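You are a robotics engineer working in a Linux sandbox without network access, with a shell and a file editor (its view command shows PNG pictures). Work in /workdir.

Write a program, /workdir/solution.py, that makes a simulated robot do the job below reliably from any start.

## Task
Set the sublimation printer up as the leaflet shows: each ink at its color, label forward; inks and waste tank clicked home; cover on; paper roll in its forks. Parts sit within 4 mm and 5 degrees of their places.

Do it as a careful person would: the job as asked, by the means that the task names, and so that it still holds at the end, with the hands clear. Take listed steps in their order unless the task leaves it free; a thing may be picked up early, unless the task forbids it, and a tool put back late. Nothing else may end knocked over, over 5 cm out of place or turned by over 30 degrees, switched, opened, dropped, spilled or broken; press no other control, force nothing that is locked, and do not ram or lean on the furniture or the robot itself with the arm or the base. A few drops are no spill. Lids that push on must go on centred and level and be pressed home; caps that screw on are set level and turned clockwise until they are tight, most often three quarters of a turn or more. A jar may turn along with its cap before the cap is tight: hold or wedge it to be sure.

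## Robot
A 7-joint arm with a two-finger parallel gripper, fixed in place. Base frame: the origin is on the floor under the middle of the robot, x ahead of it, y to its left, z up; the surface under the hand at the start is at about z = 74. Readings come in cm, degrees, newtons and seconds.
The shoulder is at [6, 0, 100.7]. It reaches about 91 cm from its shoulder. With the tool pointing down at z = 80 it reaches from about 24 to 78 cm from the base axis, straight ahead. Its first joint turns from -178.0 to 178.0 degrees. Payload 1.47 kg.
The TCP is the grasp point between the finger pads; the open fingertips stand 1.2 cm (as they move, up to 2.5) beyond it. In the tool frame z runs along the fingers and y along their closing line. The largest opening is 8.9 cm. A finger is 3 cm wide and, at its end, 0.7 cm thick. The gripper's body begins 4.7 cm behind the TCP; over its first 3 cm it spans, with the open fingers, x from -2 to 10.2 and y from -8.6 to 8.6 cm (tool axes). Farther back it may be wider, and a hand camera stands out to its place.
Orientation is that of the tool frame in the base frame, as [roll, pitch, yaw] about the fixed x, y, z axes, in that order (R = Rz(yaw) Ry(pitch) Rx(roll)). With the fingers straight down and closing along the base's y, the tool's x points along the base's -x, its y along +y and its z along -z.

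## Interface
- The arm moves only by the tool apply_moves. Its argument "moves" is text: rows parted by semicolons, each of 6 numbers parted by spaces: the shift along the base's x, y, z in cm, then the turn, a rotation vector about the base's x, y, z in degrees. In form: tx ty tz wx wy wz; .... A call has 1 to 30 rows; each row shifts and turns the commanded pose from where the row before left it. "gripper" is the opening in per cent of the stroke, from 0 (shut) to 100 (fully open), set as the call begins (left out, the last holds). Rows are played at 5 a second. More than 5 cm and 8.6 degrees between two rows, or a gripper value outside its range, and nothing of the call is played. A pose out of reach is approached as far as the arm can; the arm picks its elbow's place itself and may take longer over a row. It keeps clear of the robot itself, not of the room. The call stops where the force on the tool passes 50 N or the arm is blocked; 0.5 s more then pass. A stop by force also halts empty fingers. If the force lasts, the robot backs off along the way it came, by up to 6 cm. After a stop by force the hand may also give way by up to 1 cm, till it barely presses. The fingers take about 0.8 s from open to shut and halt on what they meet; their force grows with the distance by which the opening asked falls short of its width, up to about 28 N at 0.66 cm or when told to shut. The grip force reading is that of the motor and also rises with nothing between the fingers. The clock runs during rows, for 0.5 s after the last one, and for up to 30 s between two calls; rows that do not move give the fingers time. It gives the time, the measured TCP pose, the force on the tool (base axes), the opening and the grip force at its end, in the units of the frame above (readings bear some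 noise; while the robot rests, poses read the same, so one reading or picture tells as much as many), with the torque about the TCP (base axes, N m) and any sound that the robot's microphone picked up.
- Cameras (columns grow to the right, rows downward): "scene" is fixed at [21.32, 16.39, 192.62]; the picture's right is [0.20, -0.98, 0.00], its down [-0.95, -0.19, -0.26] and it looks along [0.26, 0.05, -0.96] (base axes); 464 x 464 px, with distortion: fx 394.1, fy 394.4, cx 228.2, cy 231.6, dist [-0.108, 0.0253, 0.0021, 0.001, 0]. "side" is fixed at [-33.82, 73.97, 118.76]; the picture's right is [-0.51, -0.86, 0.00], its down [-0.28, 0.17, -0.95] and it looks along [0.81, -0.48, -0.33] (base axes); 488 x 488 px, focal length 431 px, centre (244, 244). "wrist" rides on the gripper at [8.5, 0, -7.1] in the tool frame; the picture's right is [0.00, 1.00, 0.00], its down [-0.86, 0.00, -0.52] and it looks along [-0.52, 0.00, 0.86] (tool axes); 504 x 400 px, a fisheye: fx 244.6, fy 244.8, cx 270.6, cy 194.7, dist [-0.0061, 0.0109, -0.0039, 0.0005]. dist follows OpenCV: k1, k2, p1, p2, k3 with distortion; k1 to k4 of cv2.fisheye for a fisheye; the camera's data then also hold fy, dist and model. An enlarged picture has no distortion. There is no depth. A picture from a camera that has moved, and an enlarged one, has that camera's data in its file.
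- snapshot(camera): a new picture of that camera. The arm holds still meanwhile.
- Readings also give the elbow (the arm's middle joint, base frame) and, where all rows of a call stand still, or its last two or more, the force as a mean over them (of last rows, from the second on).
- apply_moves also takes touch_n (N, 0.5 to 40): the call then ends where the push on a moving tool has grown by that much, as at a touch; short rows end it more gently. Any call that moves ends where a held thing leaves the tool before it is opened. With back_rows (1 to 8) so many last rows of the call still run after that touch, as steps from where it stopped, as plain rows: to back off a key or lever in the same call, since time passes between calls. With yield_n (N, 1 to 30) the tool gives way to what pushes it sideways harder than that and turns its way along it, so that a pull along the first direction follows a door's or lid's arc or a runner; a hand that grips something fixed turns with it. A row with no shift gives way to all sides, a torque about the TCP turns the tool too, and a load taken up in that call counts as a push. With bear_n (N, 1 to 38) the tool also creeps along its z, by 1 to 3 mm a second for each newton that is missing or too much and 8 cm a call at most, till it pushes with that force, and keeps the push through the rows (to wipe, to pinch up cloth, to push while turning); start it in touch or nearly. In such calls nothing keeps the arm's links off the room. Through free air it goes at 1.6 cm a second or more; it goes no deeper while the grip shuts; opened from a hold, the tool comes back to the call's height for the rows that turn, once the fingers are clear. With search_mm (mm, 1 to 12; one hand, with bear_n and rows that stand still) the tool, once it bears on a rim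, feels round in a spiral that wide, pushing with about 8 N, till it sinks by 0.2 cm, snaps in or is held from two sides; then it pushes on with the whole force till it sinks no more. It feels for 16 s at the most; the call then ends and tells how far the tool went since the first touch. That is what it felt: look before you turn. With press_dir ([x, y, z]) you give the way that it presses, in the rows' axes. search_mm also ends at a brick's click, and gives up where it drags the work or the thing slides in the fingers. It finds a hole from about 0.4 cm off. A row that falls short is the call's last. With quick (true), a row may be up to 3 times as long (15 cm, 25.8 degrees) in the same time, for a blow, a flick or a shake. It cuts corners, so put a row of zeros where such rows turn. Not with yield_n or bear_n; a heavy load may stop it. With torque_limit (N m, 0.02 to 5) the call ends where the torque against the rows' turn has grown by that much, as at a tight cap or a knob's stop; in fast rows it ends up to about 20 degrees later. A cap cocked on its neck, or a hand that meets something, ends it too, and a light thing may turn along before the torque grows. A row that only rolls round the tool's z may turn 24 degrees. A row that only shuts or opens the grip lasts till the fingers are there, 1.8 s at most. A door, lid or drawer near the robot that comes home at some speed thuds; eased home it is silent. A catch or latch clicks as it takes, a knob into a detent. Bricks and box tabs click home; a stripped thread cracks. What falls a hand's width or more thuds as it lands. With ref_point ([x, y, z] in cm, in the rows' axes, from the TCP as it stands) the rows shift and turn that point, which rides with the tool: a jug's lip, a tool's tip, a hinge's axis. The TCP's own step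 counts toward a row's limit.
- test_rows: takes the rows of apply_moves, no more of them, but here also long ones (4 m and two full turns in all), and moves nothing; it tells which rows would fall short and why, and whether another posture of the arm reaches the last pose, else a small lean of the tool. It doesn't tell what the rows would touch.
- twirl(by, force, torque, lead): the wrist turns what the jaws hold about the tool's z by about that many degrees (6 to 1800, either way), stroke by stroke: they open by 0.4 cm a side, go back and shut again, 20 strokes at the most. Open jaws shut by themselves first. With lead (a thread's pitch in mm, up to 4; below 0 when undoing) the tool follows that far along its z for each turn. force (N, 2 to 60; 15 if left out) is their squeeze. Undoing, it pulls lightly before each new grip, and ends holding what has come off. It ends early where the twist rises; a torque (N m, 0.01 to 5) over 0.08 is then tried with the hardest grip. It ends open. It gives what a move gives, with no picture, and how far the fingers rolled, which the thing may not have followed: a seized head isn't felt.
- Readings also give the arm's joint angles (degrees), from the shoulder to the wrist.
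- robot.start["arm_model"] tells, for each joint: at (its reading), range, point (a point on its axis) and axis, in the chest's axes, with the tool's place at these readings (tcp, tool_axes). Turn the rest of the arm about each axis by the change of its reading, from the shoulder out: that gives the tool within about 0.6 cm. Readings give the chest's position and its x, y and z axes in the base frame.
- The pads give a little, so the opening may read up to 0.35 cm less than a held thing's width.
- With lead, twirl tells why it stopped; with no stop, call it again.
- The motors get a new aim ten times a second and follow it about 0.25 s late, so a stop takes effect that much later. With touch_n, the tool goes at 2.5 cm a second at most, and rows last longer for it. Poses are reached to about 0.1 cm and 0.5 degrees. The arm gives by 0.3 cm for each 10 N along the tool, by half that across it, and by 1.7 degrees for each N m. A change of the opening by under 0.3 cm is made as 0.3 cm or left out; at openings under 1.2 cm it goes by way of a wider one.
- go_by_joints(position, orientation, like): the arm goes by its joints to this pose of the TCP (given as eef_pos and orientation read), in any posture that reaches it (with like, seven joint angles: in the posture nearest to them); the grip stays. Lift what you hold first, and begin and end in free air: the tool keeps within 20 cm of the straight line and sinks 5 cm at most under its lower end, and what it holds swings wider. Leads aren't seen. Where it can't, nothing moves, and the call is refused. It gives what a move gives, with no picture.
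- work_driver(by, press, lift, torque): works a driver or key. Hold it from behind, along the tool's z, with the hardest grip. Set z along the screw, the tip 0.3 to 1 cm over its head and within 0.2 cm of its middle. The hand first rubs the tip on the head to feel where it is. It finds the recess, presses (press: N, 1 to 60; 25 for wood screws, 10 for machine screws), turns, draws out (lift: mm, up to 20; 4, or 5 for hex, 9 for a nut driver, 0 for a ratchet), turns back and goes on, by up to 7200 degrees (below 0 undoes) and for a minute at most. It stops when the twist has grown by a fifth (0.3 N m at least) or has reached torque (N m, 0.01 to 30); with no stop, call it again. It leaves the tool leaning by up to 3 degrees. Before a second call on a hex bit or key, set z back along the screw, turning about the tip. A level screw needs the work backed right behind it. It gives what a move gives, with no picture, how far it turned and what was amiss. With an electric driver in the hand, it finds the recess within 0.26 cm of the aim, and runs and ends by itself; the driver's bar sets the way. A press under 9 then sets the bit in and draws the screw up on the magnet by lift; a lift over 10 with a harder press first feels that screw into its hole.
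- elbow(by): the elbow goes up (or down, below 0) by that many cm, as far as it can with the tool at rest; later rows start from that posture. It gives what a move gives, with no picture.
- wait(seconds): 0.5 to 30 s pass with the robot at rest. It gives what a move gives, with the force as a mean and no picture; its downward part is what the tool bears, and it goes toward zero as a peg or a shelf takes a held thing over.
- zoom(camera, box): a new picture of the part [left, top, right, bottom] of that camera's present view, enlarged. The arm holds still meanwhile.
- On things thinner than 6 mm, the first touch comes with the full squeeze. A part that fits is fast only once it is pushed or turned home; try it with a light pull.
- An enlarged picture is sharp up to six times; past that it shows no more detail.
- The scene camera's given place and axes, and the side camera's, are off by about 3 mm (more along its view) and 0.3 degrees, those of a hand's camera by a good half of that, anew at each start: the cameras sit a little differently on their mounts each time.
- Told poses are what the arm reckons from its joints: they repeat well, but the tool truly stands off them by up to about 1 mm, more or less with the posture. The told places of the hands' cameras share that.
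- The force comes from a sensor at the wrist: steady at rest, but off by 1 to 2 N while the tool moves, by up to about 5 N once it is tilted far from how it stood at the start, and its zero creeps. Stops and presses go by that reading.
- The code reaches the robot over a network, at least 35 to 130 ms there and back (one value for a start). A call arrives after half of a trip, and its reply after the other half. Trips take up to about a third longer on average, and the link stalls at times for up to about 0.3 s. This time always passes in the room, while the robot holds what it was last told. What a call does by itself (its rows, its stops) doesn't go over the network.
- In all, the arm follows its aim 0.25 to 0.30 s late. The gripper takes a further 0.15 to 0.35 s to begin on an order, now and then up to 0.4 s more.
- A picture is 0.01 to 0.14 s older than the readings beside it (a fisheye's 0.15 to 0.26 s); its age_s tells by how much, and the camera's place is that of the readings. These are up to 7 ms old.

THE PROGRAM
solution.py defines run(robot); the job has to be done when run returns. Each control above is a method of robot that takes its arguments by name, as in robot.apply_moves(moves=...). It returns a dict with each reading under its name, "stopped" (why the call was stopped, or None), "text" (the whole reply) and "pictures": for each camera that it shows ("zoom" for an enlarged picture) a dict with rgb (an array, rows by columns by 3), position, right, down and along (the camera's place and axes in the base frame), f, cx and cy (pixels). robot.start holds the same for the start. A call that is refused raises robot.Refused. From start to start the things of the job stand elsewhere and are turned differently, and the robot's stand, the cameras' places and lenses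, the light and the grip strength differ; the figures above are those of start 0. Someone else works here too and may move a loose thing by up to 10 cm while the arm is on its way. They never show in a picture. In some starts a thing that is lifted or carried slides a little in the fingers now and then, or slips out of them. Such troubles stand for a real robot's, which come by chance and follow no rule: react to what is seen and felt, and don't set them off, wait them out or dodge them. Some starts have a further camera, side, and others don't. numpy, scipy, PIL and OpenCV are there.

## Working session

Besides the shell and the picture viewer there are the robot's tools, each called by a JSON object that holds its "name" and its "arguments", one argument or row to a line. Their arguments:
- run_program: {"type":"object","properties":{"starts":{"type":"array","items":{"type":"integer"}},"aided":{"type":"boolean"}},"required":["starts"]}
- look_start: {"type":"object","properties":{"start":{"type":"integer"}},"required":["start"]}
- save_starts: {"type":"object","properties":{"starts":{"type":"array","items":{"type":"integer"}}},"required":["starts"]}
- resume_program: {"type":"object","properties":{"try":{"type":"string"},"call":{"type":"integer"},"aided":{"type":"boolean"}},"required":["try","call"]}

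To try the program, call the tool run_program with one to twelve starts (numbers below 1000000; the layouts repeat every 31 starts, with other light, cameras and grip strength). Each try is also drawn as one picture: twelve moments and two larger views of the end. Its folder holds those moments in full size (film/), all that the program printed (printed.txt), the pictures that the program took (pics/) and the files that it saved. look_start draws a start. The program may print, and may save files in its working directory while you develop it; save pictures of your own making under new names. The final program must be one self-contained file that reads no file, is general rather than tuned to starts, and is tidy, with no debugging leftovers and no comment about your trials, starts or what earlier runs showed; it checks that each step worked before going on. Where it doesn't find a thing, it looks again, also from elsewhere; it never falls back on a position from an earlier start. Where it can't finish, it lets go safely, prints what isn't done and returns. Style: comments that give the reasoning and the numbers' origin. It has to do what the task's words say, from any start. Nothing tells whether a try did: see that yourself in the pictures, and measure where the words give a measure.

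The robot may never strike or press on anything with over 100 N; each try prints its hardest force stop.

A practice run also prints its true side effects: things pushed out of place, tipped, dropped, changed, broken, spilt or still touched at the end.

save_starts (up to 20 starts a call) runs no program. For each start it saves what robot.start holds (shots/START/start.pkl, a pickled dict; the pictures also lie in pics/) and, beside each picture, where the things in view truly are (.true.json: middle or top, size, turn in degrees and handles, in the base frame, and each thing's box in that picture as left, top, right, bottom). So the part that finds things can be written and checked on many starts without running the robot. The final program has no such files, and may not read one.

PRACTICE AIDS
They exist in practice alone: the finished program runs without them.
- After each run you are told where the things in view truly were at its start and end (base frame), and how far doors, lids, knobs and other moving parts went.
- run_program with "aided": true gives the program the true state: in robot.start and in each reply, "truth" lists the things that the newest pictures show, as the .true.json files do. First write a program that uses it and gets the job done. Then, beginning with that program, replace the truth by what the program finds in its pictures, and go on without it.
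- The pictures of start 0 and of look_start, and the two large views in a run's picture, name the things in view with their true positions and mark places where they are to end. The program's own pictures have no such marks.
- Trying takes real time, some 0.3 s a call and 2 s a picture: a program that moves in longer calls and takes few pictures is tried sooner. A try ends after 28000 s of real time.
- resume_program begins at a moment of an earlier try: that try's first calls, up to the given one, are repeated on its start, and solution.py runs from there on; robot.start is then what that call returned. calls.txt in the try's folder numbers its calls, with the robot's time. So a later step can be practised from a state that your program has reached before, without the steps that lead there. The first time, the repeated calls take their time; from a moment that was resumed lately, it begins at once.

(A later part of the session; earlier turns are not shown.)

```bash
cd /workdir; cat src/40_vision.py src/50_things.py
```

```text
# ----------------------------------------------------------------------------
# Pictures, and fitting shapes to them.
# ----------------------------------------------------------------------------


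def camera_pose(picture):
    axes = np.c_[picture["right"], picture["down"], picture["along"]]
    return pose(Rotation.from_matrix(axes).as_matrix(), picture["position"])


def lookup(image, pixels):
    """The image's values at pixel positions (..., 2), interpolated; a pixel's middle is at .5."""
    flat = pixels.reshape(-1, 2).astype(np.float32) - 0.5
    count = len(flat)
    flat = np.resize(flat, (count // 1024 + 1, 1024, 2))  # remap takes no very long rows
    values = cv2.remap(image, flat, None, cv2.INTER_LINEAR, borderMode=cv2.BORDER_REPLICATE)
    return values.reshape(-1, *image.shape[2:])[:count].reshape(pixels.shape[:-1] + image.shape[2:])


class View:
    """An enlarged (so undistorted) picture, its camera's pose, and the boxes known to block the sight."""

    # Hue and least saturation of each colour. Wood is yellowish too, but duller and redder.
    HUES = {"yellow": (50, 0.5), "wood": (30, 0.2), "green": (135, 0.2), "cyan": (197, 0.35), "magenta": (333, 0.3)}

    def __init__(self, picture, camera, blinds=()):
        self.camera, self.eye, self.blinds = camera, camera[:3, 3], list(blinds)
        self.focal, self.centre = picture["f"], np.array([picture["cx"], picture["cy"]])
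        rgb = cv2.GaussianBlur(np.asarray(picture["rgb"], np.float32), (0, 0), 0.8)
        self.size = np.array(rgb.shape[1::-1])
        # Most of any view is grey bench and grey printer, which gives the camera's colour cast.
        tint = (rgb / (rgb.mean(axis=2, keepdims=True) + 1))[::4, ::4].reshape(-1, 3)
        grey = np.ptp(tint, axis=1)
        self.rgb = rgb / np.median(tint[grey <= np.percentile(grey, 50)], axis=0).clip(0.5)
        # In logarithms an edge has the same step in light and in shade.
        self.log = np.log(self.rgb + 20)
        self.vivid = np.ptp(self.rgb, axis=2) / (self.rgb.max(axis=2) + 10)
        self.gaudy = np.ptp(self.rgb, axis=2) / np.median(self.rgb)  # low where a dark face only mirrors a colour
        self.cache = {}

    def behind(self, boxes):
        """The same view with more blinds."""
        view = copy.copy(self)
        view.blinds = self.blinds + [box for box in boxes if box.distance(self.eye) > 0]
        return view

    def pixels(self, local):
        """Pixel positions of points given in the camera's frame."""
        return self.centre + self.focal * local[..., :2] / np.maximum(local[..., 2:], 0.1)

    def sees(self, points, margin=4):
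        """Which points (base frame) are in the picture and not behind a known blind."""
        local = apply(inverse(self.camera), points)
        pixels = self.pixels(local)
        free = (local[..., 2] > 2) & (pixels > margin).all(axis=-1) & (pixels < self.size - margin).all(axis=-1)
        for box in self.blinds:
            if free.any():
                free[free] = ~box.hides(self.eye, points[free])
        return free

    def values(self, image, points):
        return lookup(image, self.pixels(apply(inverse(self.camera), points)))

    def mark(self, colour):
        """A map that is higher by about 1 where the colour shows than on the greys around it."""
        if colour not in self.cache:
            if colour == "black":
                image = -self.log.max(axis=2) / 0.28
            elif colour == "white":
                image = self.log.min(axis=2) / 0.45
            else:
                hue = cv2.cvtColor(self.rgb.astype(np.float32), cv2.COLOR_RGB2HSV)[..., 0]
                wanted, least = self.HUES[colour]
                off = np.abs((hue - wanted + 180) % 360 - 180)
                image = np.clip((self.vivid - least) / 0.15, 0, 1) * np.clip((22 - off) / 10, 0, 1)
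            self.cache[colour] = image.astype(np.float32)
        return self.cache[colour]

    def edge_maps(self, slack):
        """For 8 directions, how surely (0 to 255) an edge runs that way within slack pixels."""
        if "edges" not in self.cache:
            dx, dy = (cv2.Sobel(self.log, cv2.CV_32F, *order, scale=0.125) for order in ((1, 0), (0, 1)))
            xx, yy, xy = (cv2.GaussianBlur(m.mean(axis=2), (0, 0), 1.0) for m in (dx * dx, dy * dy, dx * dy))
            strength = np.hypot(xx - yy, 2 * xy) ** 0.5
            grain = np.median(strength) + 3e-4
            sure = 1 - np.exp(-np.maximum(strength / grain - 1.6, 0) / 3)
            across = np.arctan2(2 * xy, xx - yy) / 2
            self.cache["edges"] = [np.uint8(255 * sure * np.sin(across - k * np.pi / 8) ** 16) for k in range(8)]
        if slack not in self.cache:
            disc = cv2.getStructuringElement(cv2.MORPH_ELLIPSE, (2 * slack + 1,) * 2)
            self.cache[slack] = np.stack([cv2.GaussianBlur(cv2.dilate(m, disc), (0, 0), 0.3 + slack / 2)
                                          for m in self.cache["edges"]], axis=2)
        return self.cache[slack]

    def rate_colour(self, look, poses, careful=False):
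        """For each pose, how much more (0 to 1) the colour shows on the thing's patch than off it."""
        local = inverse(self.camera) @ poses
        levels = []
        for rows in (look.marked, look.plain):
            points = apply(local, rows[:, :3])
            facing = -((rows[:, 3:] @ local[:, :3, :3].transpose(0, 2, 1)) * unit(points)).sum(axis=2)
            weight = np.where(rows[:, 3:].any(axis=1), np.maximum(facing - 0.15, 0), 0.5)
            if careful:
                weight = weight * self.sees(apply(poses[len(poses) // 2], rows[:, :3]))
            levels.append((lookup(self.mark(look.colour), self.pixels(points)), weight))
        (marked, on), (plain, off) = levels

        def mean(values, weight):
            return (values * weight).sum(axis=1, keepdims=True) / (weight.sum(axis=1, keepdims=True) + 1e-6)

        # The patch must stand out all over and to all sides; the rim of some larger dark thing does only half.
        return np.minimum(mean(np.clip(marked - mean(plain, off), 0, 1), on),
                          mean(np.clip(mean(marked, on) - plain, 0, 1), off))[:, 0]

    def rate_edges(self, shape, poses, slack):
        """For each pose, how well (0 to 1) the shape's edges are met within slack cm; and which points are in sight.

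        The poses must lie close together: the middle one decides which edges show.
        """
        middle = poses[len(poses) // 2]
        eye = apply(inverse(middle), self.eye)
        points, along = shape.seen_from(eye)
        free = self.sees(apply(middle, points))
        if free.sum() < 8:
            return np.zeros(len(poses)), np.zeros(1, bool)
        points, along = points[free], along[free]
        local = inverse(self.camera) @ poses
        pixels = self.pixels(apply(local, points))
        way = self.pixels(apply(local, points + 0.01 * along)) - pixels
        way = np.round(np.arctan2(way[..., 1], way[..., 0]) * 8 / np.pi).astype(int) % 8
        maps = self.edge_maps(int(np.clip(round(slack * self.focal / length(eye)), 1, 10)))
        column, row = np.clip(pixels, 0, self.size - 1).astype(int).transpose(2, 0, 1)
        return maps[row, column, way].mean(axis=1) / 255, free

    def trace(self, shape, local, reach):
        """Find the edges near those of a shape posed in the camera's frame, within reach cm.

        Gives the shape's points, the pixels where their edges lie, the edges' normals and
        weights that turn a miss in pixels into one in standard deviations.
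        """
        points, along = shape.seen_from(inverse(local)[:3, 3])
        free = self.sees(apply(self.camera @ local, points), margin=6)
        points, along = points[free], along[free]
        if not len(points):
            return points, np.zeros((0, 2)), np.zeros((0, 2)), np.zeros(0)
        seen = apply(local, points)
        pixels = self.pixels(seen)
        way = unit(self.pixels(apply(local, points + 0.01 * along)) - pixels)
        normal = way[:, ::-1] * [-1, 1]
        scale = self.focal / seen[:, 2]
        span = np.maximum(reach * scale, 1.5)
        steps = np.arange(-np.ceil(min(span.max() * 1.5, 30)) - 2, np.ceil(min(span.max() * 1.5, 30)) + 2.1, 0.5)
        strip = (pixels[:, None, None] + steps[:, None, None] * normal[:, None, None]
                 + np.arange(-3, 4, 1.5)[:, None] * way[:, None, None])
        profile = lookup(self.log, strip).mean(axis=2)
        slope = length(profile[:, 4:] - profile[:, :-4])
        steps = steps[3:-3]
        before, top, after = slope[:, :-2], slope[:, 1:-1], slope[:, 2:]
        # A step of 6 % over two pixels is a clear edge; grain alone gives under 2 %.
        merit = (top >= before) * (top > after) * np.sqrt(top) * (1 - np.exp(-(top / 0.05) ** 2))
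        merit = merit * np.exp(-(steps / span[:, None]) ** 2)
        rows, best = np.arange(len(points)), merit.argmax(axis=1)
        before, top, after = before[rows, best], top[rows, best], after[rows, best]
        offset = steps[best] + 0.25 * np.clip((before - after) / np.minimum(before - 2 * top + after, -1e-9), -1, 1)
        clear = (merit[rows, best] > 0) * (1 - np.exp(-(top / 0.05) ** 2))
        return points, pixels + offset[:, None] * normal, normal, clear / np.hypot(0.4, 0.025 * scale)


def fit(shape, views, place, spread, reaches=(0.3, 0.2, 0.12, 0.08)):
    """Adjust some unknowns till the shape's edges lie on those in the views.

    place(v, view) gives the shape's pose in that view's camera frame for the unknowns v, which
    are expected to be zero give or take spread. Returns v and the share of edge points that match.
    """
    v, share = np.zeros(len(spread)), 0.0
    for reach in reaches:
        traces = [view.trace(shape, place(v, view), reach) for view in views]
        if sum(len(trace[0]) for trace in traces) < 10:
            return v, 0.0

        def misses(u):
            return np.concatenate([((view.pixels(apply(place(u, view), points)) - found) * normal).sum(axis=1) * weight
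                                   for view, (points, found, normal, weight) in zip(views, traces)])

        miss = misses(v)
        jac = np.stack([(misses(v + 1e-3 * e) - miss) / 1e-3 for e in np.eye(len(v))], axis=1)
        prior, step = 1 / np.square(spread), np.zeros(len(v))
        for _ in range(6):
            # Neighbours on one edge err alike, so five points count as one; outliers count little.
            weight = 0.2 / (1 + ((miss + jac @ step) / (reach / 0.06)) ** 2) ** 2
            step = -np.linalg.solve(jac.T @ (weight[:, None] * jac) + np.diag(prior), jac.T @ (weight * miss) + prior * v)
        v = v + step
        clear = np.concatenate([trace[3] > 0.3 * trace[3].max(initial=0) for trace in traces])
        share = float(np.mean(clear & (np.abs(miss + jac @ step) < 2.0)))
    return v, share


def refit(shape, views, guess, spread, pivot=None, **options):
    """Fit a shape's pose; the spread is that of shifts along and turns about the pivot frame's axes."""
    pivot = shift(guess[:3, 3]) if pivot is None else pivot
    rest = inverse(pivot) @ guess
    v, share = fit(shape, views, lambda u, view: inverse(view.camera) @ pivot @ nudge(u) @ rest, spread, **options)
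    return pivot @ nudge(v) @ rest, share


def best_match(view, shape, look, batches, adjust, slack=0.25, tries=4):
    """The best of many guessed poses, fitted: (score, pose). Each batch holds like poses.

    adjust(guess) fits a guess and gives the pose and the share of its edge points that match.
    """
    rated = []
    for poses in batches:
        edges, in_sight = view.rate_edges(shape, poses, slack)
        scores = (edges + 0.6 * view.rate_colour(look, poses, True)) * min(1.0, 0.5 + in_sight.mean())
        rated.append((scores.max(), poses[scores.argmax()]))
    best = (0.0, None)
    for _, guess in sorted(rated, key=lambda pair: -pair[0])[:tries]:
        found, share = adjust(guess)
        best = max(best, (match_score(view, shape, look, found, share), found), key=lambda pair: pair[0])
    return best


def match_score(view, shape, look, found, share):
    """0 to 1: edges, colour and blank faces must all agree, and a glimpse counts less than a full sight."""
    edges, in_sight = view.rate_edges(shape, found[None], 0.08)
    colours = view.rate_colour(look, found[None], True)[0]
    points, normals = np.split(shape.blank, 2, axis=1)
    points = apply(found, points[(normals * unit(apply(inverse(found), view.eye) - points)).sum(axis=1) > 0.4])
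    for aside in np.vstack([view.camera[:3, :2].T, -view.camera[:3, :2].T]):  # well clear of whatever stands near
        points = points[view.sees(points + 0.6 * aside)]
    blemished = (view.values(view.gaudy, points) > 0.4) | (view.values(view.edge_maps(1), points).max(axis=1) > 140)
    return ((edges[0] + share) / 2 * min(1.0, 0.2 + 1.3 * colours) * min(1.0, 0.45 + 0.8 * in_sight.mean())
            * max(0.0, 1 - 1.5 * blemished.sum() / (len(blemished) + 4)))


def guesses(view, kind, look, rests, places, count=24):
    """Batches of likely poses of a thing that rests on one of the places, going by colour."""
    scale = view.focal / max(length(view.eye - places.mean(axis=0)), 1.0)
    image = view.mark(look.colour)
    blur = min(0.25 * look.size * scale, 12.0)
    blobs = cv2.GaussianBlur(image, (0, 0), blur) - cv2.GaussianBlur(image, (0, 0), 5 * blur)
    found = []
    for number, rest in enumerate(rests):
        mark = apply(rest, look.middle)
        seeds = places + [0, 0, mark[2]]
        strength = view.values(blobs, seeds + 0.6 * Z)
        order = np.argsort(-strength)[:min(9000, int((strength > 0.12).sum()))]
        seeds = seeds[order][view.sees(seeds[order] + 0.6 * Z)][:3000]
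        if not len(seeds):
            continue
        for yaw in np.arange(0, kind.period(rest), kind.yaw_step):
            poses = np.tile(turn(Z, yaw) @ shift(-mark) @ rest, (len(seeds), 1, 1))
            poses[:, :3, 3] += seeds
            scores = view.rate_colour(look, poses)
            for _ in range(5):  # the best few places for this yaw
                k = scores.argmax()
                if scores[k] < 0.25:
                    break
                found.append((scores[k], number, yaw, seeds[k], poses[k]))
                scores[length(seeds - seeds[k]) < 2.5] = 0
    kept = []
    for entry in sorted(found, key=lambda entry: -entry[0]):
        alike = [k for k in kept if k[1] == entry[1] and length(k[3] - entry[3]) < 3]
        if len(kept) < count * len(rests) and sum(abs(k[2] - entry[2]) < 45 for k in alike) < 3:
            kept.append(entry)
    steps = grid(*[np.arange(-0.8, 0.81, 0.4)] * 2, [0])
    return [np.array([shift(step) @ entry[4] for step in steps]) for entry in kept]


# ----------------------------------------------------------------------------
# The printer and its parts. Sizes were measured from pictures of them.
# The printer's frame: origin on the bench under its middle, x to its right, y to its back.
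# ----------------------------------------------------------------------------

BENCH_HEIGHT = 74.0  # as the task gives it; the printer's fit corrects it
DECK = 10.7  # the printer's top
RIM = 11.45  # the top of the ink bay's frame
ROW_Y = -5.21  # the slots and the tank's well lie on one line
SLOT_XS = -13.84 + 3.015 * np.arange(4)
WELL_X = 12.53
FORK_Y = 7.22
INK_COLOURS = ("black", "cyan", "magenta", "yellow")

PRINTER_BOXES = [Box((-18, 18), (-11.5, 11.5), (0, DECK)), Box((-15.43, -3.2), (-8.2, -2.2), (DECK, RIM)),
                 Box((-13, -12), (4.6, 9.8), (DECK, 15.6)), Box((12, 13), (4.6, 9.8), (DECK, 15.6))]

# What the hand keeps out of around the printer: the bench, the next table, the wall, the shelf,
# the leaflet that leans on it, and the next job's things further along the bench.
BENCH = Box((-45, 130), (-24, 46), (-20, 0))
KEEP_OUT = [BENCH, Box((-130, -46), (-36, 46), (-20, 1)), Box((-130, -58), (-36, 46), (0, 12)),
            Box((-130, 130), (45, 70), (-20, 120)), Box((-25.5, 25.5), (22.3, 46), (0, 10.3)),
            Box((-23.5, 23.5), (0, 20), (0, 29.5), shift(0, 23.3, 10) @ turn(X, -23)),
            Box((50.5, 130), (-20, 12), (0, 11)), Box((59, 130), (14, 46), (0, 32))]


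class Kind:
    """What is known of one kind of thing, in its own frame: z up as fitted, origin under its middle."""

    def __init__(self, shape, boxes, look, rests=(np.eye(4),), yaw_step=12.0, grips=(), landmarks=(), spins=(0,)):
        self.shape, self.boxes, self.look = shape, boxes, look
        self.yaw_step = yaw_step
        self.grips = grips  # (box, index of the axis that the fingers close along, cost)
        self.landmarks = landmarks  # spots that show how it sits in the hand
        self.spins = [turn(X, angle) for angle in spins]  # turns that change nothing of a round thing
        self.surface = np.vstack([box.surface(2.0) for box in boxes])
        self.top = self.surface[:, 2].max()
        self.middle = boxes[0].frame[:3, 3]
        # The ways it can lie on a level surface, the usual one first.
        self.rests = [shift(0, 0, -apply(r, self.surface)[:, 2].min()) @ r for r in rests]

    def period(self, rest):
        """All parts look the same turned half round their z, so upright half the yaws are enough."""
        return 180 if abs(rest[2, 2]) > 0.9 and self is not PRINTER else 360


def printer_kind():
    lines = outline(-18, 18, -11.5, 11.5, DECK) + outline(-11.84, 11.84, 1.81, 2.64, DECK)  # top, paper slit
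    lines += outline(-0.88, 8.14, -8.0, -2.99, DECK) + outline(9.96, 15.11, -8.08, -2.36, DECK)  # notice, well
    for x in SLOT_XS:
        lines += outline(x - 1.1, x + 1.1, -10.92, -9.11, DECK)  # the colour labels
    bay = Solid(grid((-15.43, -3.2), (-8.2, -2.2), (DECK, RIM)), clear=True)
    dark = np.vstack([grid(np.linspace(-15.2, -3.4, 5), (-8, -5.2, -2.4), [RIM]), grid(np.linspace(-10, 10, 6), [2.22], [DECK])])
    light = np.vstack([grid((-14, -8, -2, 4, 10, 16), (0.3, 4), [DECK]), grid((-17, -1.8, 3, 17), (-9.5, -4), [DECK])])
    return Kind(Shape([bay], spots(grid((-2, 4, 10, 16), [-0.2], [DECK]), Z), lines), PRINTER_BOXES,
                Look("black", spots(dark), spots(light), (-9.3, ROW_Y, RIM), 5.0), yaw_step=3.0)


def ink_kind():
    """A dark case with a coloured cap. The label is on the narrow side that faces -y."""
    solids = [block(1.1, 2.5, 0, 5.62, chamfer=0.28), block(1.1, 2.5, 5.62, 7.0, rounding=0.2, buried=True)]
    flanks = np.vstack([spots(grid([1.1 * s], np.linspace(-1.8, 1.8, 6), np.linspace(1, 5, 6)), s * X) for s in (1, -1)])
    box = Box((-1.1, 1.1), (-2.5, 2.5), (0, 7))
    return Kind(Shape(solids, flanks, spacing=0.3), [box], None, [turn(Y, -90), turn(X, 90), np.eye(4)],
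                grips=[(box, 1, 0.0), (box, 0, 0.2), (box, 2, 0.6)], landmarks=skin(1.1, 2.5, 0, 1.8)[9:])


def ink_look(colour):
    if colour != "black":
        case = skin(1.1, 2.5, 2.5, 5.3)
        around = spots([(0, 3.8, 6.3), (0, -3.8, 6.3), (0, 1.5, 9), (0, -1.5, 9)])
        return Look(colour, skin(1.1, 2.5, 5.62, 7), np.vstack([case[case[:, 5] == 0], around]), (0, 0, 6.3), 1.6)
    # The black cap is glossy and often no darker than the case; so the whole ink is held against a ring round it.
    half, rings = np.array([1.1, 2.5, 3.5]), []
    steps = grid(*[(-1, -0.5, 0, 0.5, 1)] * 3)
    for axis, sign in itertools.product(range(3), (1, -1)):
        ring = steps[(steps[:, axis] == 0) & (np.abs(steps).max(axis=1) == 1)]
        rings.append(spots(ring * (half + 1.3) + 3.5 * Z + 0.5 * sign * half * np.eye(3)[axis], sign * np.eye(3)[axis]))
    return Look(colour, skin(1.1, 2.5, 0, 7), np.vstack(rings), (0, 0, 3.5), 4.0)


def handled_kind(body, handle, colour, body_grips, **build):
    """A block with a coloured handle along x on top: half widths and the height of each one's top."""
    (x, y, deck), (hx, hy, top) = body, handle
    solids = [block(x, y, 0, deck, **build), block(hx, hy, deck, top, rounding=0.2, buried=True)]
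    around = np.vstack([grid((-hx / 2, hx / 2), (-2.2, 2.2), [top - 0.5]), grid((-hx - 1.5, hx + 1.5), [0], [top - 0.5])])
    boxes = [Box((-x, x), (-y, y), (0, deck)), Box((-hx, hx), (-hy, hy), (deck, top))]
    grips = [(boxes[1], 1, 0.0), (boxes[1], 0, 1.2)] + [(boxes[0], axis, 0.9) for axis in body_grips]
    blank = spots(grid(np.linspace(-1.4, 1.4, 5), [0], [top]), Z)[:5 * (colour == "black")]
    return Kind(Shape(solids, blank), boxes, Look(colour, skin(hx, hy, deck, top), spots(around), (0, 0, (deck + top) / 2), 1.5),
                [np.eye(4), turn(X, 90), turn(Y, 90), turn(X, 180)], grips=grips,
                landmarks=spots(grid((-x, x), (-y, y), [deck]), Z))


def roll_kind():
    """Paper, two flanges and the axle, along x; here the origin is on the axis."""
    solids = [drum(-10.8, 10.8, 2.5), drum(10.8, 11.2, 2.8), drum(-11.2, -10.8, 2.8)]
    paper = grid(np.linspace(-9, 9, 7), (-1.5, 0, 1.5), [0])
    around = np.vstack([grid((-8, -3, 3, 8), (-4.2, 4.2), [1]), grid((-12.8, 12.8), (-1.8, 1.8), [0])])
    boxes = [Box((-11.2, 11.2), (-2.7, 2.7), (-2.8, 2.8)), Box((-13.8, 13.8), (-0.5, 0.5), (-0.5, 0.5))]
    # It weighs 2 N, so it can be held near an end too, if its middle is too near a wall.
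    grips = [(Box(xs, (-2.5, 2.5), (-0.9, 0.9)), 1, cost) for xs, cost in (((-3, 3), 0), ((3, 10), 2), ((-10, -3), 2))]
    return Kind(Shape(solids, spots(paper[paper[:, 1] == 0], Z), spacing=0.7), boxes, Look("white", spots(paper), spots(around), (0, 0, 0), 4.5),
                yaw_step=4.0, grips=grips,
                landmarks=spots(grid((-10.8, 10.8), (-1.0, 1.0), [2.6]), Z), spins=(0, 15, -15, 30, -30, 45, -45))


def cradle_kind():
    """The roll's wooden cradle: a board with chocks at its ends."""
    board = grid(np.linspace(-8, 8, 5), (-2.2, 0, 2.2), [0.8])
    around = np.vstack([grid((-6, 0, 6), (-4.5, 4.5), [1]), grid((-11, 11), (-1.5, 1.5), [1])])
    boxes = [Box((-9, 9), (-3, 3), (0, 0.9)), Box((5.5, 9), (-3.2, 3.2), (0, 2.3)), Box((-9, -5.5), (-3.2, 3.2), (0, 2.3))]
    return Kind(Shape([block(9, 3, 0, 0.8)], np.zeros((0, 6))), boxes, Look("wood", spots(board), spots(around), (0, 0, 0), 4.5),
                yaw_step=5.0)


PRINTER, INK, ROLL, CRADLE = printer_kind(), ink_kind(), roll_kind(), cradle_kind()
COVER = handled_kind((6.5, 3.4, 4.3), (2.2, 0.65, 5.9), "black", (1,), clear=True)
TANK = handled_kind((2.5, 2.8, 4.0), (1.75, 0.7, 5.8), "green", (0, 1), chamfer=0.2)


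class Part:
    """One thing on the bench, and where it belongs in the printer's frame."""

    def __init__(self, name, kind, home=None, entry=0.0, drops=(0.0,), clicks=False, look=None):
        self.name, self.kind, self.look = name, kind, look or kind.look
        self.home = home
        self.entry = entry  # how far above home it first meets the printer
        self.drops = drops  # heights above home at which it may be let go, the best first
        self.clicks = clicks
        self.pose = None  # in the base frame, while it is known
        self.level = True  # it stands on a level surface of known height
        self.facing_known = False  # an ink's label has been seen, or its back
        self.felt_home = False  # the hand has felt it arrive at its depth, or heard it click
        self.handled = False  # it has been lifted, so it may have come down anywhere
        self.misses = []  # (place, direction) of close looks that didn't show what they should
        self.setbacks = 0
        self.done = False

    def put(self, where):
        """Note its pose; a roll's spin about its own axis means nothing."""
        if where is not None and self.kind is ROLL:
            sideways = np.cross(Z, where[:3, 0])
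            where = pose(axes_from(np.cross(where[:3, 0], sideways), sideways), where[:3, 3])
        self.pose = where

    def misses_at(self, where):
        return [way for place, way in self.misses if length(place - apply(where, self.kind.middle)) < 2]

    def boxes(self, grown=0.0):
        return [] if self.pose is None else [box.at(self.pose, grown) for box in self.kind.boxes]


def job_parts():
    """The parts in the leaflet's order: inks, cover, tank, roll. The inks' homes are read off the labels."""
    inks = [Part(f"{colour} ink", INK, None, 3.85, (1.9, 2.3, 2.7), True, ink_look(colour)) for colour in INK_COLOURS]
    return inks + [Part("cover", COVER, shift(SLOT_XS.mean(), ROW_Y, DECK), 4.0),
                   Part("waste tank", TANK, shift(WELL_X, ROW_Y, DECK - 3.2), 3.2, (0.8, 1.4, 2.0), clicks=True),
                   Part("paper roll", ROLL, shift(0, FORK_Y, DECK + 3.5), 2.4)]
```

```bash
cd /workdir; cat src/60_robot.py src/70_plans.py
```

```text
# ----------------------------------------------------------------------------
# Moving the robot and taking pictures.
# ----------------------------------------------------------------------------


class Trouble(Exception):
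    """A step didn't work; the part is looked for again and the step repeated."""


class NoWay(Trouble):
    """A move wasn't begun."""


class Unsure(Trouble):
    """A look showed too little, but nothing is amiss."""


STILL = "0 0 0 0 0 0"
TOUCH = 6.0  # N; well over the 1 to 2 N by which the force reading is off in motion
DRAWN_IN = (-24, 0, 105, 0, 100)  # joints 2 to 6: the hand hangs 33 cm from the shoulder, 44 over the bench

# The robot's own stand: its plate, the arm's foot and the pole of the overhead camera.
STAND = [Box((-17, 17), (-16, 22), (0, 74.5)), Box((-1, 13), (-7, 7), (74, 96)), Box((-15, -7), (13, 21), (74, 220))]


class Driver:
    """The robot's controls, with paths checked against a list of obstacles."""

    def __init__(self, robot):
        self.robot, self.reading = robot, robot.start
        self.arm = Arm(robot.start)
        self.cameras = robot.start["pictures"]
        self.mount = inverse(self.tool) @ camera_pose(self.cameras["wrist"])
        self.mount_error = np.eye(4)  # in the tool's frame
        self.scene_error = np.eye(4)  # in the base frame
        self.load = None  # points on what is held, in the tool's frame

    @property
    def tool(self):
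        return tool_pose(self.reading)

    @property
    def joints(self):
        return np.array(self.reading["joint angles"], float)

    @property
    def opening(self):
        return max(self.reading["width"], 0.0)

    @property
    def force(self):
        return np.array(self.reading["wrist_force"], float)

    def heard_click(self):
        return any(word in str(self.reading.get("heard")) for word in ("snap", "click"))

    def call(self, control, **arguments):
        """Run a control that moves. Gives whether it ended as it was told to; any other stop is trouble."""
        try:
            self.reading = getattr(self.robot, control)(**arguments)
        except self.robot.Refused as refusal:
            raise NoWay(f"refused: {refusal}") from None
        stopped = self.reading["stopped"]
        if stopped and not ("search_mm" in arguments or "touch_n" in arguments and "force on the tool changed" in stopped):
            raise Trouble(stopped)
        return bool(stopped)

    def rows(self, change, step=4.0, settle=0, **options):
        """Change the commanded pose along a straight line, by up to step cm a row."""
        count = int(np.clip(np.ceil(max(length(change[:3]) / step, length(change[3:]) / 7)), 1, 30 - settle))
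        row = " ".join(f"{value:.4f}" for value in change / count)
        return self.call("apply_moves", moves=";".join([row] * count + [STILL] * settle), **options)

    def glide(self, goal, **options):
        return self.rows(difference(self.tool, goal), **options)

    def settle_at(self, goal):
        """Go straight to a pose and take out what is left of the arm's lag."""
        if self.glide(goal, settle=2, touch_n=TOUCH):
            raise Trouble("the hand met something")
        rest = difference(self.tool, goal)
        if length(rest[:3]) > 0.05 or length(rest[3:]) > 0.3:
            self.rows(0.8 * rest, settle=2)

    def feel_in(self):
        """Bear down lightly and feel round in a spiral till the held thing sinks; gives how far it sank."""
        height = self.tool[2, 3]
        self.call("apply_moves", moves=";".join([STILL] * 3), bear_n=8, search_mm=6, press_dir=[0, 0, -1])
        return height - self.tool[2, 3]

    def set_opening(self, width):
        self.call("apply_moves", moves=STILL, gripper=float(np.clip(100 * width / FULL_OPENING, 0, 100)))

    def clearance(self, q, obstacles, opening, load, with_hand=True):
        """The smallest gap, for each posture, of arm, hand and load to the obstacles and to the robot."""
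        if not len(q):
            return np.zeros(0)
        tools, points, _ = self.arm.forward(q)
        links = self.arm.links(points)
        least = np.minimum(gaps(links, Arm.LINK_RADII, obstacles + STAND[2:]),
                           gaps(links[:, 4:], Arm.LINK_RADII[4:], STAND[:2]))
        centres, radii = hand_balls(opening)
        sets = [(apply(tools, centres), radii, 3)] + ([] if load is None else [(apply(tools, load), 0.0, 6)])
        for moved, sizes, count in sets:
            others = np.concatenate([points[:, 1:2], links[:, :count]], axis=1)  # links that it could fold onto
            apart = length(moved[:, ::3, None] - others[:, None]).min(axis=1) - np.r_[9, Arm.LINK_RADII[:count]]
            least = np.minimum(least, np.minimum(apart.min(axis=1), gaps(moved, sizes, STAND + obstacles * with_hand)))
        return least

    def route(self, goal, obstacles):
        """Postures from here to a goal posture: the lowest clear path along the straight line, or None.

        Low, slow and straight: should a load slip, it falls a short way and stays on the bench.
        """
        start = self.joints
        count = np.abs(goal - start).max() / 50
        if self.load is not None:  # short legs are slow ones
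            count = max(1.4 * count, length((self.arm.forward(goal)[0][0] - self.tool)[:2, 3]) / 6)
        t = np.linspace(0, 1, int(np.ceil(count)) + 1)[:, None]
        plain = start + t * (goal - start)
        tools = self.arm.forward(plain)[0]
        tools[:, :3, 3] = tools[0, :3, 3] + t * (tools[-1, :3, 3] - tools[0, :3, 3])
        inward = unit((self.arm.shoulder - tools[:, :3, 3]) * [1, 1, 0])
        needed = min(2.0, self.clearance(np.array([start, goal]), obstacles, self.opening, self.load).min() - 0.2)

        def detours():
            if self.load is not None:  # climb as late as can be
                for climb, rise in itertools.product(range(len(t) - 1, 1, -1), (0, 3)):
                    low = tools.copy()
                    low[:climb, 2, 3], low[climb:, 2, 3] = tools[0, 2, 3], tools[-1, 2, 3] + rise
                    yield self.arm.reach(low, plain, 12, False)[0][1:None if rise else -1]
            for rise, pull in ((0, 0), (4, 0), (8, 0), (13, 0), (8, 8), (13, -4), (19, 0), (16, 12), (26, 10), (26, 22)):
                raised = tools.copy()
                raised[:, :3, 3] += rise * Z + pull * inward
                via = self.arm.reach(raised, plain, 12, False)[0]
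                yield via if rise else via[1:-1]
            for share in (0, 0.3, 0.6, 1):  # the last resort is to go by the joints alone, with the arm drawn in
                via = plain.copy()
                via[:, 1:4] += share * (DRAWN_IN[:3] - via[:, 1:4])
                yield via if share else via[1:-1]

        best, widest = None, 0.5 * abs(needed)  # if none has all the room that is wanted, half of it will do
        for via in detours():
            path = np.vstack([start, via, goal])
            steps = np.abs(np.diff(path, axis=0)).max(axis=1)
            between = np.vstack([np.linspace(a, b, int(s / 3) + 2) for a, b, s in zip(path, path[1:], steps)])
            room = self.clearance(between, obstacles, self.opening, self.load).min() if steps.max() < 85 else -99
            if room >= needed:
                return path[1:]
            if room > widest:
                best, widest = path[1:], room
        return best

    def travel(self, goal, obstacles):
        """Go to a posture through free air."""
        if np.abs(goal - self.joints).max() < 1:
            return
        path = self.route(goal, obstacles)
        if path is None:
            raise NoWay("no clear path")
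        for q, tool in zip(path, self.arm.forward(path)[0]):
            angles = Rotation.from_matrix(tool[:3, :3]).as_euler("xyz", degrees=True)
            self.call("go_by_joints", position=tool[:3, 3].tolist(), orientation=angles.tolist(), like=q.tolist())

    def travel_to_any(self, goals, obstacles):
        """Go to the first of some postures to which there is a way; gives its index."""
        for index, goal in enumerate(goals[:10]):
            try:
                self.travel(goal, obstacles)
                return index
            except NoWay:
                continue
        raise NoWay("the arm finds no way there")

    def effort(self, q, since=None):
        """The cost of a posture, with that of getting there."""
        return self.arm.strain(q) + np.abs(q - (self.joints if since is None else since)).sum(axis=-1) / 900

    def go_to_any(self, tools, costs, obstacles):
        """Go to the cheapest of some tool poses that can be reached with room to spare; gives its index."""
        index, q = self.arm.postures(tools)
        order = np.argsort(np.asarray(costs)[index] + self.effort(q))[:150]
        order = order[self.clearance(q[order], obstacles, self.opening, self.load) > 2.0]
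        return index[order[self.travel_to_any(q[order], obstacles)]]

    def arm_boxes(self):
        """Boxes round the arm and the hand as they stand, for what they hide from the overhead camera."""
        tools, points, _ = self.arm.forward(self.joints)
        balls = zip(self.arm.links(points)[0], 0.85 * Arm.LINK_RADII)
        return ([Box(*[(-r, r)] * 3, shift(centre)) for centre, r in balls]
                + [box.at(tools[0], 0.3) for box in hand_boxes(self.opening)] + [Box((-4, 4), (-4, 4), (-28, -15), tools[0])])

    def zoom(self, camera, points=None):
        """An enlarged picture that takes in the points, or else the whole view."""
        given = self.cameras[camera]
        size = np.array(given["rgb"].shape[1::-1], float)
        low, high = np.zeros(2), size
        if points is not None:
            wrist = camera == "wrist"
            eye = self.tool @ self.mount if wrist else self.scene_error @ camera_pose(given)
            local = apply(inverse(eye), points)
            off = np.arctan2(length(local[:, :2]), local[:, 2])
            # The hand's lens is a fisheye; beyond 55 degrees its enlarged picture is too coarse to use.
            radius = np.minimum(off, 0.96) if wrist else np.tan(np.minimum(off, 1.2))
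            pixels = unit(local[:, :2]) * radius[:, None] * given["f"] + [given["cx"], given["cy"]]
            middle = (pixels.min(axis=0) + pixels.max(axis=0)) / 2
            half = np.clip(np.ptp(pixels, axis=0).max() / 2 + 3, size.max() / 12, size.min() / 2)
            middle = np.clip(middle, half, size - half)
            low, high = middle - half, middle + half
        if camera == "wrist":
            self.call("wait", seconds=0.5)  # its picture lags the arm by a quarter of a second
        picture = self.robot.zoom(camera=camera, box=[float(v) for v in (*low, *high)])["pictures"]["zoom"]
        if camera != "wrist":
            return View(picture, self.scene_error @ camera_pose(picture), self.arm_boxes())
        tool = self.tool
        view = View(picture, tool @ self.mount_error @ inverse(tool) @ camera_pose(picture),
                    [box.at(tool, 0.15) for box in hand_boxes(self.opening)])
        view.tool = tool
        return view


# ----------------------------------------------------------------------------
# Choosing how to take a thing and how to set it down.
# ----------------------------------------------------------------------------

SPARE_OPENING = 1.6  # on the way down the fingers stand this much wider than what they take
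RELEASE_OPENING = 0.8
STEEPEST = 68.0  # leaning more, the wrist would scrape the bench
STAGES = ((3.5, -4.5), (0, 6))  # the printer's top is free between bay and well, and between the forks


def lean(tools):
    """By how many degrees the tool leans from pointing straight down."""
    return np.degrees(np.arccos(np.clip(-tools[..., 2, 2], -1, 1)))


@functools.cache
def all_grasps(kind, step=15):
    """Every way to hold a thing, in steps of so many degrees: the tool's pose in the thing's frame, the
    width, a cost, and a family number that is shared by grasps which differ only in where the pads sit."""
    found, family = [], 0
    for box, axis, base_cost in kind.grips:
        width = 2 * box.half[axis]
        u, v = np.delete(np.eye(3), axis, axis=0)
        pad = grid(np.linspace(-1.3, 1.3, 7), [0], fingertip(width) - np.linspace(0.15, 2.85, 10))  # 9 cm2
        offsets = np.array([shift(offset) for offset in grid(np.arange(-3.5, 3.6, 0.5), [0], np.arange(-5, 2.1, 0.25))])
        others = [other for other in kind.boxes if other.distance(box.frame[:3, 3]) > 0]
        centres, radii = hand_balls(width)
        palm = centres[:, 2] < -4
        for sign, angle in itertools.product((1, -1), np.radians(np.arange(0, 360, step))):
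            tools = box.frame @ pose(axes_from(np.cos(angle) * u + np.sin(angle) * v, sign * np.eye(3)[axis])) @ offsets
            points = apply(tools, pad)
            touching = box.distance(points) <= 0
            area = 9 * touching.mean(axis=1)
            contact = (points * touching[..., None]).sum(axis=1) / np.maximum(touching.sum(axis=1), 1)[:, None]
            # Much pad on the thing, near its centre of mass, keeps it from turning in the fingers.
            cost = base_cost + 2.5 / np.maximum(area, 0.1) + 0.12 * length(contact - kind.middle)
            good = area >= 2.2
            if kind is ROLL:  # the pads must reach well past its widest line, but not down to its cradle
                good &= np.abs(points[..., 2].min(axis=1) + 1.35) < 0.65
                others = []
            good[good] = hand_gaps(tools[good], [width], others, 0.3) >= 0.3
            good[good] = gaps(apply(tools[good], centres[palm]), radii[palm], kind.boxes) >= 0.8
            family += 1
            found += [(tool, width, c, family) for tool, c in zip(tools[good], cost[good])]
    return tuple(map(np.array, zip(*found)))


class Planner:
    """Finds grasps and postures. A goal is a pose for the thing, with the heights above it at which
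    it may be let go, the height at which it starts to meet something, and a cost."""

    def __init__(self, driver):
        self.driver = driver

    def transfer(self, part, printer, obstacles):
        """Plans to take a part home, or else to the printer's top, turned so that the next grasp can."""
        kind, homes = part.kind, home_goals(part, printer)
        homing = self.usable(kind, homes, obstacles)
        plans = self.pickings(kind, self.beginnings(kind, homing, part.pose, obstacles), homes, obstacles)
        if plans and (kind is ROLL or plans[0].cost < 4.4):  # two grasps cost that much at least
            return plans
        first = self.beginnings(kind, all_grasps(kind), part.pose, obstacles)
        if not len(first[0]):
            # In a tight corner try finer steps and next to no margin; the hand goes down by touch anyway.
            slim = [box.at(np.eye(4), -0.2) for box in obstacles] + [BENCH.at(printer)]
            first = self.beginnings(kind, all_grasps(kind, 4), part.pose, slim)
            plans = self.pickings(kind, first, homes, obstacles)
        for rest in kind.rests if len(first[0]) and kind is not ROLL else ():
            stages = []
            for (x, y), yaw in itertools.product(STAGES, range(0, kind.period(rest), 30)):
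                where = printer @ shift(x, y, DECK) @ turn(Z, yaw) @ shift(-apply(rest, kind.middle) * [1, 1, 0]) @ rest
                if gaps(apply(shift(0, 0, 0.7) @ where, kind.surface)[None], 0.0, obstacles)[0] > 0.65:
                    onward = self.pickings(kind, self.beginnings(kind, homing, where, obstacles), homes, obstacles)
                    stages.append(make_goal(where, cost=0.5 + onward[0].cost if onward else 9.0))
            plans += self.pickings(kind, first, sorted(stages, key=lambda goal: goal.cost)[:10], obstacles)
            if any(plan.goal.cost < 9.0 for plan in plans):
                break
        return sorted(plans, key=lambda plan: plan.cost)

    def unseen(self, kind, grasp, width):
        """0 if the hand's camera sees two of the held thing's landmarks, up to 1 if it sees none."""
        camera = grasp @ self.driver.mount
        points, normals = np.split(kind.landmarks, 2, axis=1)
        local = apply(inverse(camera), points)
        seen = np.abs(local[:, :2]).max(axis=1) < 0.97 * local[:, 2]  # the picture ends 45 degrees out
        seen &= (normals * unit(camera[:3, 3] - points)).sum(axis=1) > 0.3
        for body in kind.shape.solids + [box.at(grasp) for box in hand_boxes(width)]:
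            seen &= ~body.hides(camera[:3, 3], points)
        return max(0.0, 1 - seen.sum() / 2)

    def stations(self, tools, widths, loads, obstacles, least_rises):
        """For each tool pose, the postures straight above it from which it can be reached, as lists
        of (posture, strain at the pose itself). They are high enough to travel from."""
        arm = self.driver.arm
        found = [[] for _ in tools]
        index, q = arm.postures(tools)
        if not len(q):
            return found
        raised = tools.copy()
        for k in np.unique(index):
            options = np.array([shift(0, 0, least_rises[k] + extra) @ tools[k] for extra in (0, 2, 4, 7, 10)])
            room = np.minimum(hand_gaps(options, [widths[k]], obstacles, 2.3), gaps(apply(options, loads[k]), 0.0, obstacles))
            raised[k] = options[np.argmax(np.minimum(room, 2.3))]
        above, good = arm.reach(raised[index], q, 12, False)
        # Joints 1 and 3 may turn far while the elbow hardly moves, where the upper arm stands upright.
        good &= np.abs(above - q)[:, 3:].max(axis=1) < 40
        good &= length(arm.forward(above)[1][:, 3] - arm.forward(q)[1][:, 3]) < 20
        for posture in (q, above):
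            good[good] = self.driver.clearance(posture[good], obstacles, 5.0, None, with_hand=False) > 1.0
        for k, posture, strain in zip(index[good], above[good], arm.strain(q[good])):
            found[k].append((posture, strain))
        return found

    def endings(self, kind, grasps, goals, obstacles, start=None):
        """The ways to bring a thing held by one of the grasps to one of the goals, a few for each family."""
        tools, widths, costs, families = grasps
        ways = []
        for goal in goals:
            left = np.flatnonzero(lean(goal.pose @ tools) < STEEPEST)
            for number, drop in enumerate(goal.drops):
                ends = shift(0, 0, drop) @ goal.pose @ tools[left]
                room = np.zeros(len(left))
                for width in np.unique(widths[left]):
                    same = widths[left] == width
                    room[same] = hand_gaps(ends[same], [width, width + RELEASE_OPENING], obstacles, goal.margin)
                cost = costs[left] + goal.cost + 0.4 * number + (lean(ends) / 60) ** 2 + 0.08 / np.clip(room, 0.1, 1)
                cost[room < goal.margin] = np.inf
                for family in np.unique(families[left][np.isfinite(cost)]):
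                    k = np.where(families[left] == family, cost, np.inf).argmin()
                    ways.append(SimpleNamespace(index=left[k], grasp=tools[left[k]], width=widths[left[k]], goal=goal,
                                                drop=drop, end=ends[k], cost=cost[k]))
        return sorted(ways, key=lambda way: way.cost)

    def finish(self, kind, ways, obstacles):
        """Those of the ways that the arm can end, each with its postures above the goal."""
        loads = [apply(inverse(way.grasp), kind.surface) for way in ways]
        rises = [way.goal.entry - way.drop + 2.5 for way in ways]
        ends = np.array([way.end for way in ways]).reshape(-1, 4, 4)
        for way, postures in zip(ways, self.stations(ends, [way.width for way in ways], loads, obstacles, rises)):
            way.postures = postures
        return [way for way in ways if way.postures]

    def placings(self, kind, grasp, width, goals, obstacles):
        """Plans to set down what is held, the best first."""
        held = (grasp[None], np.array([width]), np.zeros(1), np.zeros(1))
        plans = [SimpleNamespace(**{**vars(way), "above": q, "cost": way.cost + strain + self.driver.effort(q)})
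                 for way in self.finish(kind, self.endings(kind, held, goals, obstacles), obstacles)
                 for q, strain in way.postures]
        return sorted(plans, key=lambda plan: plan.cost)

    def usable(self, kind, goals, obstacles):
        """The grasps with which the hand has room at one of the goals."""
        tools, widths, *_ = grasps = all_grasps(kind)
        good = np.zeros(len(tools), bool)
        for goal, width in itertools.product(goals, np.unique(widths)):
            ends = shift(0, 0, max(goal.drops)) @ goal.pose @ tools
            left = ~good & (widths == width) & (lean(ends) < STEEPEST)
            good[left] = hand_gaps(ends[left], [width, width + RELEASE_OPENING], obstacles, goal.margin) >= goal.margin
        return tuple(values[good] for values in grasps)

    def beginnings(self, kind, grasps, where, obstacles):
        """The grasps with which the arm can take a thing from where it is, and the tool's poses for them."""
        tools, widths, costs, families = grasps
        rows = [(tools[:0], widths[:0], costs[:0], families[:0], tools[:0])]
        for (number, spin), width in itertools.product(enumerate(kind.spins), np.unique(widths)):
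            starts = where @ spin @ tools
            left = np.flatnonzero((widths == width) & (lean(starts) < STEEPEST))
            # 0.25 cm over the bench covers the errors of sight and arm; sideways more is worth having.
            room = hand_gaps(starts[left], [width, width + SPARE_OPENING], obstacles, 0.25)
            left, room = left[room >= 0.25], room[room >= 0.25]
            cost = costs[left] + (lean(starts[left]) / 60) ** 2 + 0.04 / np.minimum(room, 1)
            rows.append((tools[left], widths[left], cost, families[left] + 1000 * number, starts[left]))
        *_, costs, families, starts = columns = [np.concatenate(column) for column in zip(*rows)]
        order = np.argsort(costs)
        leaders = order[np.unique(families[order], return_index=True)[1]]  # one try of the arm for each family
        index, q = self.driver.arm.postures(starts[leaders])
        index = index[self.driver.clearance(q, obstacles, 5.0, None, with_hand=False) > 1.0]
        order = order[np.isin(families[order], families[leaders[index]])]
        return [column[order] for column in columns]

    def pickings(self, kind, beginnings, goals, obstacles):
        """Plans that lead from one of the beginnings to one of the goals, the best first."""
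        families = beginnings[3]
        if not len(families) or not goals:
            return []
        # The best few of each family are enough to go on with.
        keep = np.concatenate([np.flatnonzero(families == family)[:max(3, 60 // len(goals))] for family in np.unique(families)])
        tools, widths, costs, families, starts = (column[keep] for column in beginnings)
        ways = self.finish(kind, self.endings(kind, (tools, widths, costs, families), goals, obstacles)[:150], obstacles)
        used = sorted({way.index for way in ways})
        loads = [apply(inverse(tools[k]), kind.surface) for k in used]
        hovers = dict(zip(used, self.stations(starts[used], widths[used] + SPARE_OPENING, loads, obstacles, [7.0] * len(used))))
        unseen = {k: self.unseen(kind, tools[k], widths[k]) for k in used}
        plans = []
        for way in ways:
            for (hover, first), (above, last) in itertools.product(hovers[way.index], way.postures):
                cost = way.cost + 2 * unseen[way.index] + first + last + self.driver.effort(hover) + self.driver.effort(above, hover)
                plans.append(SimpleNamespace(**{**vars(way), "start": starts[way.index], "hover": hover, "above": above, "cost": cost}))
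        return sorted(plans, key=lambda plan: plan.cost)


def make_goal(where, entry=0.0, drops=(0.0,), margin=0.2, cost=0.0):
    return SimpleNamespace(pose=where, entry=entry, drops=drops, margin=margin, cost=cost)


def home_goals(part, printer):
    """The part's home in each of the turns that look the same; an ink has only one, for its label."""
    flips = (0,) if part.kind is INK else (0, 180)
    return [make_goal(printer @ part.home @ turn(Z, flip) @ spin, part.entry, part.drops, 0.45)
            for flip in flips for spin in part.kind.spins]
```

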